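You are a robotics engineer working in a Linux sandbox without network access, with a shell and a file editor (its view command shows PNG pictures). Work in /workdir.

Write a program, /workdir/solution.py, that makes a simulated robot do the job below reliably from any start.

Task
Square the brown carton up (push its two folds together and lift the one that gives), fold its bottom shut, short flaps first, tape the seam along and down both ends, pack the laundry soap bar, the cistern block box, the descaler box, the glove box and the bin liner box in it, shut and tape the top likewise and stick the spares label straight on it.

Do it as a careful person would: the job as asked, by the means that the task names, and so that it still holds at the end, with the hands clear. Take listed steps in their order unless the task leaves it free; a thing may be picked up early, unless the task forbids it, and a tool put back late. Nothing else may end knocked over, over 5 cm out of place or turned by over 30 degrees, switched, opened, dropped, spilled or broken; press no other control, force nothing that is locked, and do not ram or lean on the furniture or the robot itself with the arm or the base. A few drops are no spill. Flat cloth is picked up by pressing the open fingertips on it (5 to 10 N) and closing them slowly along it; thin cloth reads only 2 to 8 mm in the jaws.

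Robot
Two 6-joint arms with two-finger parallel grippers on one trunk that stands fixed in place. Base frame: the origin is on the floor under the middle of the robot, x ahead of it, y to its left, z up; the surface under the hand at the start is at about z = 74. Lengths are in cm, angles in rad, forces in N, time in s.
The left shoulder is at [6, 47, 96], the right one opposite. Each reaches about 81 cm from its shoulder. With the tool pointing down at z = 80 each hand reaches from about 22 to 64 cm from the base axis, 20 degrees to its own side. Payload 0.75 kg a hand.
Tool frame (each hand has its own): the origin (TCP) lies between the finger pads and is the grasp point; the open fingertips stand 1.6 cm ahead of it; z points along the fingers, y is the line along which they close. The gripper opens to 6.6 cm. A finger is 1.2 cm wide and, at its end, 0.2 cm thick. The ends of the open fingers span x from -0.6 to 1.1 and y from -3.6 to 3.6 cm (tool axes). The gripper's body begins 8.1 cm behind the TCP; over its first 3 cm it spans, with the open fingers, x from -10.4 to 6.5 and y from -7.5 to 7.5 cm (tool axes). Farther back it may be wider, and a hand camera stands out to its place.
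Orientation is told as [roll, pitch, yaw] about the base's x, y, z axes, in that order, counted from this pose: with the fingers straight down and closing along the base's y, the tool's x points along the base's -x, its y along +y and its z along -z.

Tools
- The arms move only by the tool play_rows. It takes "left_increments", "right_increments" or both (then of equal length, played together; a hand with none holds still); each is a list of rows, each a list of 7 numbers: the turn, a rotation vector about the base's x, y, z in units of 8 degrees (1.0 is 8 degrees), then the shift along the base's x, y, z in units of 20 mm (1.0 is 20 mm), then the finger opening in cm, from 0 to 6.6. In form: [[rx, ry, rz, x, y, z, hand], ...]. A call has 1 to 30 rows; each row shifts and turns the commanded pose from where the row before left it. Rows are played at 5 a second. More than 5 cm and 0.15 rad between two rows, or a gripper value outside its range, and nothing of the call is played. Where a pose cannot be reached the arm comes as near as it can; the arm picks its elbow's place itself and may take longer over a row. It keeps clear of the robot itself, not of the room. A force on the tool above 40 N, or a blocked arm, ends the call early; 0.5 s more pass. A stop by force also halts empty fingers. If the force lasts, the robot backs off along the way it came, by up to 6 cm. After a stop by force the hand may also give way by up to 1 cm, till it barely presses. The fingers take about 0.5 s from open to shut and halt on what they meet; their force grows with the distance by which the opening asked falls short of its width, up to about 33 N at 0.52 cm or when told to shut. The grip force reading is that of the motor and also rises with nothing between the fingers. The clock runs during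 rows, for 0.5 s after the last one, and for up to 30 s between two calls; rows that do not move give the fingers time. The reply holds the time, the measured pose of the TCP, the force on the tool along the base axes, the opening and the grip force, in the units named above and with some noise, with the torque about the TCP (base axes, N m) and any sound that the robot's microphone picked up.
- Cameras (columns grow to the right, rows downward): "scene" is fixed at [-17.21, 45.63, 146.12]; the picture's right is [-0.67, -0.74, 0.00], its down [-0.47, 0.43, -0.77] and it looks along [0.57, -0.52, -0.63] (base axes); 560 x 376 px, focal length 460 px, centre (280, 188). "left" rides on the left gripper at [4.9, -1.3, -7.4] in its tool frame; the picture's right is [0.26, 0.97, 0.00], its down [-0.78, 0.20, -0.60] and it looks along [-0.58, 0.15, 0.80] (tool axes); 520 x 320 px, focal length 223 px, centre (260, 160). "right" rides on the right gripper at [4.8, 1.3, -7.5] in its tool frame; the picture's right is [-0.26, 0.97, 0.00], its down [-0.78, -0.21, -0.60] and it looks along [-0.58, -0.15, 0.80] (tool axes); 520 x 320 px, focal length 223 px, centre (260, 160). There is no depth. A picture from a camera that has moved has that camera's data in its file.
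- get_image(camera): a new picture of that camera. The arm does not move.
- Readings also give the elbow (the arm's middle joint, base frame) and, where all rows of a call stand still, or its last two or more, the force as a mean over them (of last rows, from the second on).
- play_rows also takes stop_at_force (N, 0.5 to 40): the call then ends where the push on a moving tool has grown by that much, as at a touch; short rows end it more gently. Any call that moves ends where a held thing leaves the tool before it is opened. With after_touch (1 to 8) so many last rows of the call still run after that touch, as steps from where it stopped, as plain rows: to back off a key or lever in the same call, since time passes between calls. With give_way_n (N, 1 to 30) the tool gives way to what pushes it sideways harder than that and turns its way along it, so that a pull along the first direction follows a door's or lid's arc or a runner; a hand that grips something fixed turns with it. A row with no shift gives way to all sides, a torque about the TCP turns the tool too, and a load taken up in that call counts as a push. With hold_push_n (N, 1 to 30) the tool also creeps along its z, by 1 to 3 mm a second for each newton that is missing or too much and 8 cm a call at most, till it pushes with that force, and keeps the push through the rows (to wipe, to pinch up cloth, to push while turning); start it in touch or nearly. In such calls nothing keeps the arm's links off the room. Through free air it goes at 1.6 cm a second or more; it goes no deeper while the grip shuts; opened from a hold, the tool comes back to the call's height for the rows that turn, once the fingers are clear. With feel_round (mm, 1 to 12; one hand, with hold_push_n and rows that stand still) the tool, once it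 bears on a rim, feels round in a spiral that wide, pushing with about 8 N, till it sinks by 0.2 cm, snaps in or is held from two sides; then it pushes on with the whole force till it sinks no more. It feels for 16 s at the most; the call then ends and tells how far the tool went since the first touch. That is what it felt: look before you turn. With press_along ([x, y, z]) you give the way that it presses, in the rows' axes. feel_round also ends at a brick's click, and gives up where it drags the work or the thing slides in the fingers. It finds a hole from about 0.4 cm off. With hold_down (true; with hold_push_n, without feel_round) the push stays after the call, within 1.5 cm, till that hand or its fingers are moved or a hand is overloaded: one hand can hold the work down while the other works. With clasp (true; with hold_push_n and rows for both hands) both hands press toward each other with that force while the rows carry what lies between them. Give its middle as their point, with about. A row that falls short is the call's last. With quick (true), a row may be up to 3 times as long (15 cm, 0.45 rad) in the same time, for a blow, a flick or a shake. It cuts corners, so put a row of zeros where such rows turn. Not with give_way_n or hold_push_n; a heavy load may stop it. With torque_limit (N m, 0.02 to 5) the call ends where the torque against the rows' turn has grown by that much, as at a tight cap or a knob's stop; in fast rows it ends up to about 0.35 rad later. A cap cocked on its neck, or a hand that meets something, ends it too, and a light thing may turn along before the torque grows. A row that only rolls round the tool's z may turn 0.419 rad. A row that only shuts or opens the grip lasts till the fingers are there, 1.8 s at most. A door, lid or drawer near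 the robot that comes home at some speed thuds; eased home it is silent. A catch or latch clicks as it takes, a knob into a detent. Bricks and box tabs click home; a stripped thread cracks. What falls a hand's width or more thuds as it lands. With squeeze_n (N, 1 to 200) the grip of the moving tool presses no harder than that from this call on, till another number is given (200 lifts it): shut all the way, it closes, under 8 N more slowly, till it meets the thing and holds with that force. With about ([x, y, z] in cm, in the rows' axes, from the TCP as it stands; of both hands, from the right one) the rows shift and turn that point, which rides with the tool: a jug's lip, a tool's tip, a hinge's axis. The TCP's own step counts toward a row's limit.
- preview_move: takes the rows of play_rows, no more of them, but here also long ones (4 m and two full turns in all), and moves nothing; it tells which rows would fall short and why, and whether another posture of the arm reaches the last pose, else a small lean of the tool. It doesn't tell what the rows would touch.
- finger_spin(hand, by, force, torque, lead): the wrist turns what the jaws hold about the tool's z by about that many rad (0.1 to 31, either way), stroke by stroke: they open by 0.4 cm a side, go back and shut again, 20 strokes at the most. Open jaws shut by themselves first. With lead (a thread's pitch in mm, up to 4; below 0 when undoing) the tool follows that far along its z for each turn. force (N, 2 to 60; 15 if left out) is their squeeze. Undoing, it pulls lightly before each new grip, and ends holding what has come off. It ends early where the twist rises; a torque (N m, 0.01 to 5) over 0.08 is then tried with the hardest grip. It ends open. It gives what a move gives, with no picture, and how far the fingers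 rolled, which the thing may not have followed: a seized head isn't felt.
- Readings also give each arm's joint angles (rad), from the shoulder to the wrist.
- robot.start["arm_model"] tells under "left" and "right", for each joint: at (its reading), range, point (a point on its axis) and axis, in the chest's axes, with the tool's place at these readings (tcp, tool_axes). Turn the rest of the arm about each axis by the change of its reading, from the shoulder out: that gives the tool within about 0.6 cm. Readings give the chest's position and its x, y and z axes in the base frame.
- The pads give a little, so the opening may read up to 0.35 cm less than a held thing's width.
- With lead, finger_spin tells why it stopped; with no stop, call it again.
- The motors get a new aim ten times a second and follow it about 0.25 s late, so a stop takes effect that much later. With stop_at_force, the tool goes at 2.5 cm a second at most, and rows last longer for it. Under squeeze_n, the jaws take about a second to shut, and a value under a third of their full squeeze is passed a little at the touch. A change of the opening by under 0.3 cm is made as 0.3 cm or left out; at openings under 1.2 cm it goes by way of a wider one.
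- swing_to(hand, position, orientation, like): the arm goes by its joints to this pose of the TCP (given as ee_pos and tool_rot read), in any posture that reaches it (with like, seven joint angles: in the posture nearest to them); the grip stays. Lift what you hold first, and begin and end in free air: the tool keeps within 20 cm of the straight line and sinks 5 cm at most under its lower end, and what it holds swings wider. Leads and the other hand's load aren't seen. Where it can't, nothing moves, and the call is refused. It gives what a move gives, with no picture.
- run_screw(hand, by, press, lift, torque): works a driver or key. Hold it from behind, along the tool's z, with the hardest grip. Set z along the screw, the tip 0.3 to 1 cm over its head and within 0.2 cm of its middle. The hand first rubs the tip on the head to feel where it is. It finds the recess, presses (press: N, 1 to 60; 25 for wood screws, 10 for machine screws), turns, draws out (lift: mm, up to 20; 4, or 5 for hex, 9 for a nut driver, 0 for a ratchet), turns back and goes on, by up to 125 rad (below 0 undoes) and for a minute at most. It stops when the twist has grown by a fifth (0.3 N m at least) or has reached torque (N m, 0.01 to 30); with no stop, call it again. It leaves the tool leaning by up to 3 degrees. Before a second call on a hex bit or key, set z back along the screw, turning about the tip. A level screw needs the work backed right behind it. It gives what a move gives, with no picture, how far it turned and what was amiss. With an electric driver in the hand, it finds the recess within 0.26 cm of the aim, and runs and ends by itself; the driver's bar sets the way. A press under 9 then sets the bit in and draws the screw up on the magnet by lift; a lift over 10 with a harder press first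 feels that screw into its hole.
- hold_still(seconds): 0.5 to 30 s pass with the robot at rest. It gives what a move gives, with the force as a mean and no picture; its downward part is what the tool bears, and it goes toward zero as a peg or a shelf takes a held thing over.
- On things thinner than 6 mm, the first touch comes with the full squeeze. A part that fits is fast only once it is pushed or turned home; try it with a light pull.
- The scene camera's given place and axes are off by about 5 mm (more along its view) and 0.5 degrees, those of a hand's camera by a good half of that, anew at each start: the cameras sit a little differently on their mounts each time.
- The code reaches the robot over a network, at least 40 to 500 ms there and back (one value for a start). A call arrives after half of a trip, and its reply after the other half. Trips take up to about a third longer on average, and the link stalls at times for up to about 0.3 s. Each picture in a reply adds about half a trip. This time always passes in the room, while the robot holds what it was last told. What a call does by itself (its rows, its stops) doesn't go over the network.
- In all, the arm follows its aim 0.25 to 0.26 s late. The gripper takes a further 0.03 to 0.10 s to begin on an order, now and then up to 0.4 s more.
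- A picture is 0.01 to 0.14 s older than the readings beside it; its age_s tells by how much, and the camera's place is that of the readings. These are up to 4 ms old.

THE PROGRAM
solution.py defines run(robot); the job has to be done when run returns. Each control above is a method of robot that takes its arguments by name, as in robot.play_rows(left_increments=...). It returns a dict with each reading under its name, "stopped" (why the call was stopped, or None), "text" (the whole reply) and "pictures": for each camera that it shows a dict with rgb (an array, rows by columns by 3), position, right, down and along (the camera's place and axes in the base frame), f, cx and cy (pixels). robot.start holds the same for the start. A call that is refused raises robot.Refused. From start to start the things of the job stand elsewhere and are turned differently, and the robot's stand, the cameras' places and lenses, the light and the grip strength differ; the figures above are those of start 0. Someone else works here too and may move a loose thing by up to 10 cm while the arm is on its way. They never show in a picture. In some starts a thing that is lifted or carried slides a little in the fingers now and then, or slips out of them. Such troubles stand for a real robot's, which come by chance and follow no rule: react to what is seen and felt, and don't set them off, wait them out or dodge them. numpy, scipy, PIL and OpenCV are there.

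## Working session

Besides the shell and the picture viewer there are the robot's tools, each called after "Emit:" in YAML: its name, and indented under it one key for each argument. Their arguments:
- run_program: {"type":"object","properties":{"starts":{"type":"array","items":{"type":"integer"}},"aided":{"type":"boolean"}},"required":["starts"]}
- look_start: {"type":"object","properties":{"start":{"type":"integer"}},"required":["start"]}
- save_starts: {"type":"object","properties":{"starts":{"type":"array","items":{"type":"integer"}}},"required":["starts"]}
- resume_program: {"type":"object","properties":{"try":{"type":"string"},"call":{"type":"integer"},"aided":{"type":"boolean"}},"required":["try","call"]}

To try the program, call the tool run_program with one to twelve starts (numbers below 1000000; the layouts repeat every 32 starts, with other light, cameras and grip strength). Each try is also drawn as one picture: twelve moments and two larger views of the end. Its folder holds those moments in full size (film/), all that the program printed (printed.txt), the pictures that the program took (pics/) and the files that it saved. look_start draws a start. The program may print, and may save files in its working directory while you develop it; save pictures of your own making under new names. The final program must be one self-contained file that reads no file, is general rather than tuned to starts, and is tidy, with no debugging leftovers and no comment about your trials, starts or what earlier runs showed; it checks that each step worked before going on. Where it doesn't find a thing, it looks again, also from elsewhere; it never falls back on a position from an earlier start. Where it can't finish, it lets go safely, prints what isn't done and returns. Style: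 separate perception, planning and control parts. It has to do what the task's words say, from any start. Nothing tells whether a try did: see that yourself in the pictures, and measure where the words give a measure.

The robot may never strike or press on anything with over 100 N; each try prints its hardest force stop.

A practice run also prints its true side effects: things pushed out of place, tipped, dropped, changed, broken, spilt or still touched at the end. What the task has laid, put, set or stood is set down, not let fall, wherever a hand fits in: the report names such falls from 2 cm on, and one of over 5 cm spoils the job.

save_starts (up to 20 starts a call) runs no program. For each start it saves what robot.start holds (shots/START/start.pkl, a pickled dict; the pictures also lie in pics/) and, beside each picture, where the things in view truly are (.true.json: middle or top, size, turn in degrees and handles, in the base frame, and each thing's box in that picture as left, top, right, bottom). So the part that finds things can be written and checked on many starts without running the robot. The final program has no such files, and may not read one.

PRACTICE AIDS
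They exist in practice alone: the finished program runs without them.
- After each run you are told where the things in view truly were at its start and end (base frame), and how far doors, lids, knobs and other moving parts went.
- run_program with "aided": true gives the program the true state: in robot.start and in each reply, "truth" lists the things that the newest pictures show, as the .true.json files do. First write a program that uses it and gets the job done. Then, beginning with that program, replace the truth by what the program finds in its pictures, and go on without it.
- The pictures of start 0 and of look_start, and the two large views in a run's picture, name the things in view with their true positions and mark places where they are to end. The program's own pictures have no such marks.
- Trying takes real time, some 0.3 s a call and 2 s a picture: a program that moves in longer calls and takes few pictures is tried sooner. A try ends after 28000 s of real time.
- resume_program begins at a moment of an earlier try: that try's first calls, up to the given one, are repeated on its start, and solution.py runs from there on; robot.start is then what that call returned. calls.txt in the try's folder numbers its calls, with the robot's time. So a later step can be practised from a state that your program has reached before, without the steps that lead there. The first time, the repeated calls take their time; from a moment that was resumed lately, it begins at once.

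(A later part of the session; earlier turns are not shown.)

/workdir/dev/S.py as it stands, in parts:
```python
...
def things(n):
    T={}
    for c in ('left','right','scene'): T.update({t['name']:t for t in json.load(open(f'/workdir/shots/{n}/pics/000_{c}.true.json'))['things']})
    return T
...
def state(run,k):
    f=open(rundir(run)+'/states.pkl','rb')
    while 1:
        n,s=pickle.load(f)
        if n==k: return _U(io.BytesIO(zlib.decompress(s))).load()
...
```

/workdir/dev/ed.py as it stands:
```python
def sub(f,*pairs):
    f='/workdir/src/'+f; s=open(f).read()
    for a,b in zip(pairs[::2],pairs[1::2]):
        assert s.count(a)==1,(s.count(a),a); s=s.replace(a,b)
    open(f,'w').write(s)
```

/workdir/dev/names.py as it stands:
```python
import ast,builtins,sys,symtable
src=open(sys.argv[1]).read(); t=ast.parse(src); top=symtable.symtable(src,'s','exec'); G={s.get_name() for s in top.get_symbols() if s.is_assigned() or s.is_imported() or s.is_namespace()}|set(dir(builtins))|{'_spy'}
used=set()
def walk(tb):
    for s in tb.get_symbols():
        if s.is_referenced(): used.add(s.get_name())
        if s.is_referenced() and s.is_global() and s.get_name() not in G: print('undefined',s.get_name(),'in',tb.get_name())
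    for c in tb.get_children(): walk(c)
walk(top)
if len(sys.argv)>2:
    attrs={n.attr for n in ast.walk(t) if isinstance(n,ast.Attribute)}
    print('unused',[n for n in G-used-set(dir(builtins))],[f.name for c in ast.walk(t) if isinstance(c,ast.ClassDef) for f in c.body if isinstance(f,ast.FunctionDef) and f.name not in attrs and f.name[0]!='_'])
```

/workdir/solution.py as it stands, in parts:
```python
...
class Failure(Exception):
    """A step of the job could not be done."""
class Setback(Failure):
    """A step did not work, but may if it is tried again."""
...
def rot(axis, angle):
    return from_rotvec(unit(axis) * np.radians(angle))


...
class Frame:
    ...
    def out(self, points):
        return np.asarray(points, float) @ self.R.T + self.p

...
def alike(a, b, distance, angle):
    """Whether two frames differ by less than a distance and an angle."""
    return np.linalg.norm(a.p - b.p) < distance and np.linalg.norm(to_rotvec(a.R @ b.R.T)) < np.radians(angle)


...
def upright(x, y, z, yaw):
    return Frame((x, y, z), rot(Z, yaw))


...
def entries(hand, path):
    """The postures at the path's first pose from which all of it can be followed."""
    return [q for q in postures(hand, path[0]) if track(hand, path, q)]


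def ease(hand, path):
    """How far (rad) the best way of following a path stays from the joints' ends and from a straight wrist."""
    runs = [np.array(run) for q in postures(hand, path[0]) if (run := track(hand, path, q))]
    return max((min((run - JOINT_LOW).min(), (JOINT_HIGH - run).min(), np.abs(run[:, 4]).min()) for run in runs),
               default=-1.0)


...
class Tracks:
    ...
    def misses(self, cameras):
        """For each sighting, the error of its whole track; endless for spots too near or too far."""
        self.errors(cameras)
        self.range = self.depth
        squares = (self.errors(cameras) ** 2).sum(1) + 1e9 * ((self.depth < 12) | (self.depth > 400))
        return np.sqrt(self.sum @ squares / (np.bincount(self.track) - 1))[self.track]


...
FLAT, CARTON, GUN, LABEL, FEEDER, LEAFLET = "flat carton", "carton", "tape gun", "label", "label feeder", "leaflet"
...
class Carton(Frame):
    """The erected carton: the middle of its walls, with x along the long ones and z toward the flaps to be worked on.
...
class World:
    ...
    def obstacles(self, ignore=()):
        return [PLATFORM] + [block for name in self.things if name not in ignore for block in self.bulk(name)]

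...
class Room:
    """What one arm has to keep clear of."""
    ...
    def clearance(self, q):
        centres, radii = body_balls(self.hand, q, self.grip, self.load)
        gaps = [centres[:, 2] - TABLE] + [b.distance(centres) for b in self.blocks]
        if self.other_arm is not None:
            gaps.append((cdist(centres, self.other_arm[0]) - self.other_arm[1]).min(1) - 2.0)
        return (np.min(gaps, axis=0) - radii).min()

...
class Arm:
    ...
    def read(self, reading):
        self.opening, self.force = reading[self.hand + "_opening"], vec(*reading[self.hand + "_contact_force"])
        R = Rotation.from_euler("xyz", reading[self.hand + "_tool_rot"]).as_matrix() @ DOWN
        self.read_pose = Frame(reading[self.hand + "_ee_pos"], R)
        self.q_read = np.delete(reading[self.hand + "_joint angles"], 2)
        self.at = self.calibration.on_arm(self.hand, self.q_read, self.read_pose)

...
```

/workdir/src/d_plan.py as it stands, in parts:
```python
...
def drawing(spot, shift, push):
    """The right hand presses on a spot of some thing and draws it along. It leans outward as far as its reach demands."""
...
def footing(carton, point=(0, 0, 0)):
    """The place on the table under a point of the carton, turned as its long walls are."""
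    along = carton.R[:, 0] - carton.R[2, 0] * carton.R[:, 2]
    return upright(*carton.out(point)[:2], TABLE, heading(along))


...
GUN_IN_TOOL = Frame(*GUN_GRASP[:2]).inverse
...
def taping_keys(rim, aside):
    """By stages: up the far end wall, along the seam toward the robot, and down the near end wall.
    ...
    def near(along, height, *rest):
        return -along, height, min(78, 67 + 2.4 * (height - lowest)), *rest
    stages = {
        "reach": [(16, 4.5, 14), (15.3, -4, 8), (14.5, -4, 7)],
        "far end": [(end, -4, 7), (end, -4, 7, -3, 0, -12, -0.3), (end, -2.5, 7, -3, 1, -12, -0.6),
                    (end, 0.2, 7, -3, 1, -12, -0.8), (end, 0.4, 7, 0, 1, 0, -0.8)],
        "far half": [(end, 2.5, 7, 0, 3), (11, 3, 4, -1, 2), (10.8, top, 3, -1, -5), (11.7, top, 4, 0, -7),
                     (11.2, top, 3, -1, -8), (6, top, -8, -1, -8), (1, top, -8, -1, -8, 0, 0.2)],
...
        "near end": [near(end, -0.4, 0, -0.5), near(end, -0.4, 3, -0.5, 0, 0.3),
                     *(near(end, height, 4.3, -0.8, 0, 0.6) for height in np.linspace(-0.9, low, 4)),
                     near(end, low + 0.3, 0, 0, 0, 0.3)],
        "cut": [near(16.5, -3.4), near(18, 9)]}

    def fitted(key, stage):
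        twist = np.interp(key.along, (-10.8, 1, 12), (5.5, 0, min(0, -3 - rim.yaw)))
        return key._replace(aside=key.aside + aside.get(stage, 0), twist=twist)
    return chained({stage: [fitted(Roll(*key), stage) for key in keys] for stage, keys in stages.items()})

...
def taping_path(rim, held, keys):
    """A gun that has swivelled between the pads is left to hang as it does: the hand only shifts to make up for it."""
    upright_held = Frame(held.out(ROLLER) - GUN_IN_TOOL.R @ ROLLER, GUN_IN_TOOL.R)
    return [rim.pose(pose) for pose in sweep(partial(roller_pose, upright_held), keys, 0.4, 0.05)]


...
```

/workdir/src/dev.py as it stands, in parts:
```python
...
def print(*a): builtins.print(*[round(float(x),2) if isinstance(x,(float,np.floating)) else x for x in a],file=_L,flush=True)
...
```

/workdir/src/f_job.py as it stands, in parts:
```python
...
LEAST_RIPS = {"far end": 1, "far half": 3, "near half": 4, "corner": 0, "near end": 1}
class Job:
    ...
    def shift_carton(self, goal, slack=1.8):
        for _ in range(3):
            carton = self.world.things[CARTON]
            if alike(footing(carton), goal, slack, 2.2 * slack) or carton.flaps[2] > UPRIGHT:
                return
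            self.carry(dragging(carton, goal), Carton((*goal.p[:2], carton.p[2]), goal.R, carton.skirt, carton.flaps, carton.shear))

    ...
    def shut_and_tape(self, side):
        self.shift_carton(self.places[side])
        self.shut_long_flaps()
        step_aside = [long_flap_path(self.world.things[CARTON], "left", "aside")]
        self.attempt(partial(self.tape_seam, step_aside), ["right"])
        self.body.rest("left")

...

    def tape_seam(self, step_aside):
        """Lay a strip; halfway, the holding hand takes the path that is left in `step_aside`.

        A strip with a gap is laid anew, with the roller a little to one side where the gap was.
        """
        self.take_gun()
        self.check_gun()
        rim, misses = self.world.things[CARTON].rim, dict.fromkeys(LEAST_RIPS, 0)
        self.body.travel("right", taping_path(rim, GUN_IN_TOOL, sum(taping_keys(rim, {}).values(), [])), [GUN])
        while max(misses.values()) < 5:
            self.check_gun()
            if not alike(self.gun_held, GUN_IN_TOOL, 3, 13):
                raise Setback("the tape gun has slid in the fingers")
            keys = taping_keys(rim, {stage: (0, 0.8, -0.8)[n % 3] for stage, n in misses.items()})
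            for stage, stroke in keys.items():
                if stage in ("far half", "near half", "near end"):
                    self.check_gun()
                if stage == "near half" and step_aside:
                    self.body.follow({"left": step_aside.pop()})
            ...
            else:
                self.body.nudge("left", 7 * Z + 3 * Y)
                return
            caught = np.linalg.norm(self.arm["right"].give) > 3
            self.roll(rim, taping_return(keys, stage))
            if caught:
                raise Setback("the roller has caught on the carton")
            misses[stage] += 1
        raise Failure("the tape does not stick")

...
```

```bash
cd /workdir && export OMP_NUM_THREADS=1; PYTHONPATH=dev python3 - <<'E'
from ed import sub
sub('d_plan.py','[(-3, top, 8, -1, -9, 0, 0.5), (-10.4, top, 11, -1, -9, 0, 0.7)]','[(-3, top, 8, -1, -9, 0, 0.4), (-10.4, top, 11, -1, -9, 0, 0.55)]',
 '(-10.8, top, 25, 0, -2, 0, 0.5)','(-10.8, top, 25, 0, -2, 0, 0.4)',
'''        return key._replace(aside=key.aside + aside.get(stage, 0), twist=twist)
''','''        droop = np.interp(rim.p[2], (85, 93), (0.25, -0.15)) * (key.lean < 45)
        return key._replace(aside=key.aside + aside.get(stage, 0) - droop, twist=twist)
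''')
sub('f_job.py','''partial(self.tape_seam, step_aside)''','''partial(self.tape_seam, step_aside, dict.fromkeys(LEAST_RIPS, 0))''',
'''    def tape_seam(self, step_aside):''','''    def tape_seam(self, step_aside, misses):''',
'''        A strip with a gap is laid anew, with the roller a little to one side where the gap was.
''','''        A strip with a gap is laid anew, with the roller a little to one side there; `misses` counts the gaps by stage.
''',
'''        rim, misses = self.world.things[CARTON].rim, dict.fromkeys(LEAST_RIPS, 0)
''','''        rim = self.world.things[CARTON].rim
''','''        while max(misses.values()) < 5:
''','''        for _ in range(3):
''','''raise Failure("the tape does not stick")''','''raise Setback("the tape does not stick")''')
E
cat > /tmp/ev2.py <<'E'
exec(open('/workdir/dev/S.py').read())
J,T=state('173_start160',632); w=J.world; c=w.things[CARTON]; place=J.places['top']
print('usual',alike(footing(c),place,3.5,9))
for x,y,a in ((33,-7.2,11),(30,-10,-15),(45,-12,10),(36,-1,0)):
    w.things[CARTON]=k=Carton((x,y,c.p[2]),rot(Z,a),c.skirt,(90,90,84,86)); s=k.rim.out((6,0,.2)); p=drawing(s,(place.out(7*X)-s)*(1,1,0),12)
    print(x,y,a,round(ease('right',p),2),[round(Room('right',w.obstacles(),None,3,None).clearance(q),1) for q in entries('right',p)])
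for z in (84.75,93):
    rim=upright(39.5 if z<90 else 35,-6.5,z,-2); K=taping_keys(rim,{'near end':.8}); print(z,[(s,round(float(k[-1].aside),2)) for s,k in K.items()],ease('right',taping_path(rim,GUN_IN_TOOL,sum(K.values(),[]))))
E
python3 /tmp/ev2.py; cat src/[a-f]*_*.py > solution.py; python3 dev/names.py solution.py; diff keep/173.py solution.py
```

```text
usual True
33 -7.2 11 0.49 [np.float64(4.2)]
30 -10 -15 0.44 [np.float64(4.2)]
45 -12 10 0.57 [np.float64(4.1)]
36 -1 0 0.55 [np.float64(4.1)]
84.75 [('reach', -0.25), ('far end', -1.05), ('far half', -0.05), ('near half', 0.3), ('corner', 0.0), ('near end', 1.1), ('cut', 0.0)] 0.3659939046687266
93 [('reach', 0.15), ('far end', -0.65), ('far half', 0.35), ('near half', 0.7), ('corner', 0.0), ('near end', 1.1), ('cut', 0.0)] 0.27366817309382335
1020a1021,1029
> def drawing(spot, shift, push):
>     """The right hand presses on a spot of some thing and draws it along. It leans outward as far as its reach demands."""
>     outward = (spot - shoulder("right")) * (1, 1, 0)
>     lean = np.interp(np.linalg.norm(outward), (50, 74), (10, 48))
>     R = tool_axes(unit(outward) * sind(lean) - Z * cosd(lean), -outward)
>     keys = [(0, 5, 0), (0, 0, 0), (0, 0, push), (1, 0, push), (1, 0, 0), (1, 5, 0)]
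>     return sweep(lambda part, height, down: Pose(spot + part * shift + height * Z - TIP * R[:, 2], R, 3, -down * Z), keys)
> 
> 
1310a1320,1323
> def roll_top(gun):
>     return vec(*gun.out(ROLL).mean(0)[:2], gun.out(ROLL)[:, 2].max())
> 
> 
1383,1384c1396,1397
<         "near half": [(-3, top, 8, -1, -9, 0, 0.5), (-10.4, top, 11, -1, -9, 0, 0.7)],
<         "corner": [(-10.8, top, 25, 0, -2, 0, 0.5), near(11.5, top, 0, -1), near(14.3, 1.2), near(14.3, -0.4)],
---
>         "near half": [(-3, top, 8, -1, -9, 0, 0.4), (-10.4, top, 11, -1, -9, 0, 0.55)],
>         "corner": [(-10.8, top, 25, 0, -2, 0, 0.4), near(11.5, top, 0, -1), near(14.3, 1.2), near(14.3, -0.4)],
1392c1405,1406
<         return key._replace(aside=key.aside + aside.get(stage, 0), twist=twist)
---
>         droop = np.interp(rim.p[2], (85, 93), (0.25, -0.15)) * (key.lean < 45)
>         return key._replace(aside=key.aside + aside.get(stage, 0) - droop, twist=twist)
1593a1608,1611
> def rescue_way(up, down, passed=()):
>     return Way([("right", path[::2]) for path in (advance(up[0]._replace(grip=OPEN)) + up, down)], passed, [GUN])
> 
> 
1597,1598c1615,1616
<         return Way([("right", path[::2]) for path in fetching_paths(gun, home, *option)], passed, [GUN])
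<     return easiest(world, product((-10, -7), (0, 180), (12, 24, 0)), way)[0]
---
>         return rescue_way(*fetching_paths(gun, home, *option), passed)
>     return easiest(world, product((-10, -7), (0, 180), (12, 24, 0)), way)
1602,1605c1620,1621
<     def way(option):
<         up, down, _ = toppling_paths(gun, home, *option)
<         return Way([("right", path[::2]) for path in (advance(up[0]._replace(grip=OPEN)) + up, down)], ignore=[GUN])
<     return easiest(world, product((0, 180), (-1, 1), (0, 20, -20, 40, -40), (0, 180)), way)[0]
---
>     options = product((0, 180), (-1, 1), (0, 20, -20, 40, -40), (0, 180))
>     return easiest(world, options, lambda option: rescue_way(*toppling_paths(gun, home, *option)[:2]))
2015a2032
>                 ("put the carton in reach for the label", self.place_for_label),
2046a2064,2072
>     def draw(self, name, spot, goal, push):
>         """Slide a thing toward a goal by one stroke of the fingertips on a spot of it."""
>         shift = (goal - spot) * (1, 1, 0)
>         shift *= min(1, 13 / np.linalg.norm(shift))
>         path = drawing(spot, shift, push)
>         self.body.travel("right", path)
>         self.body.follow({"right": path})
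>         self.world.things[name] = self.world.things[name].moved(*shift[:2], 0)
> 
2243c2269
<         self.attempt(partial(self.tape_seam, step_aside), ["right"])
---
>         self.attempt(partial(self.tape_seam, step_aside, dict.fromkeys(LEAST_RIPS, 0)), ["right"])
2307c2333,2334
<         gun, how = self.move_gun(lambda gun, how: gun_hoisting(gun, *how), partial(plan_fetching, self.world, home), squeeze=12)
---
>         gun, how = self.move_gun(lambda gun, how: gun_hoisting(gun, *how),
>                                  lambda gun: plan_fetching(self.world, home, gun)[0], squeeze=12)
2315c2342,2343
<         gun, how = self.move_gun(lambda gun, how: toppling_paths(gun, home, *how)[0], partial(plan_toppling, self.world, home), 5.4)
---
>         gun, how = self.move_gun(lambda gun, how: toppling_paths(gun, home, *how)[0],
>                                  lambda gun: plan_toppling(self.world, home, gun)[0], 5.4)
2323c2351
<         """If it is not there, look till two sightings agree, and fetch it."""
---
>         """If it is not there, look till two sightings agree, and fetch it. Where it is hard to get at, draw it nearer."""
2325c2353
<         for _ in range(9):
---
>         for _ in range(12):
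2330c2358,2362
<                 (self.topple_gun if on_edge(gun) else self.fetch_gun)(home)
---
>                 plan, fetch = (plan_toppling, self.topple_gun) if on_edge(gun) else (plan_fetching, self.fetch_gun)
>                 if plan(self.world, home, gun)[2] < FEASIBLE or np.linalg.norm(gun.out(HUB) - home.out(HUB)) < 7:
>                     fetch(home)
>                 else:
>                     self.draw(GUN, roll_top(gun), home.out(HUB), 9)
2391c2423
<     def tape_seam(self, step_aside):
---
>     def tape_seam(self, step_aside, misses):
2394c2426
<         A strip with a gap is laid anew, with the roller a little to one side where the gap was.
---
>         A strip with a gap is laid anew, with the roller a little to one side there; `misses` counts the gaps by stage.
2398c2430
<         rim, misses = self.world.things[CARTON].rim, dict.fromkeys(LEAST_RIPS, 0)
---
>         rim = self.world.things[CARTON].rim
2400c2432
<         while max(misses.values()) < 5:
---
>         for _ in range(3):
2420c2452
<         raise Failure("the tape does not stick")
---
>         raise Setback("the tape does not stick")
2439a2472,2480
> 
>     def place_for_label(self):
>         """Draw the shut carton back to its place if the taping has shifted it."""
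>         place = self.places["top"]
>         for _ in range(3):
>             carton = self.world.things[CARTON]
>             if not alike(footing(carton), place, 3.5, 9):
>                 self.draw(CARTON, carton.rim.out((6, 0, 0.2)), place.out(7 * X), 12)
>                 self.eyes.watch()
```

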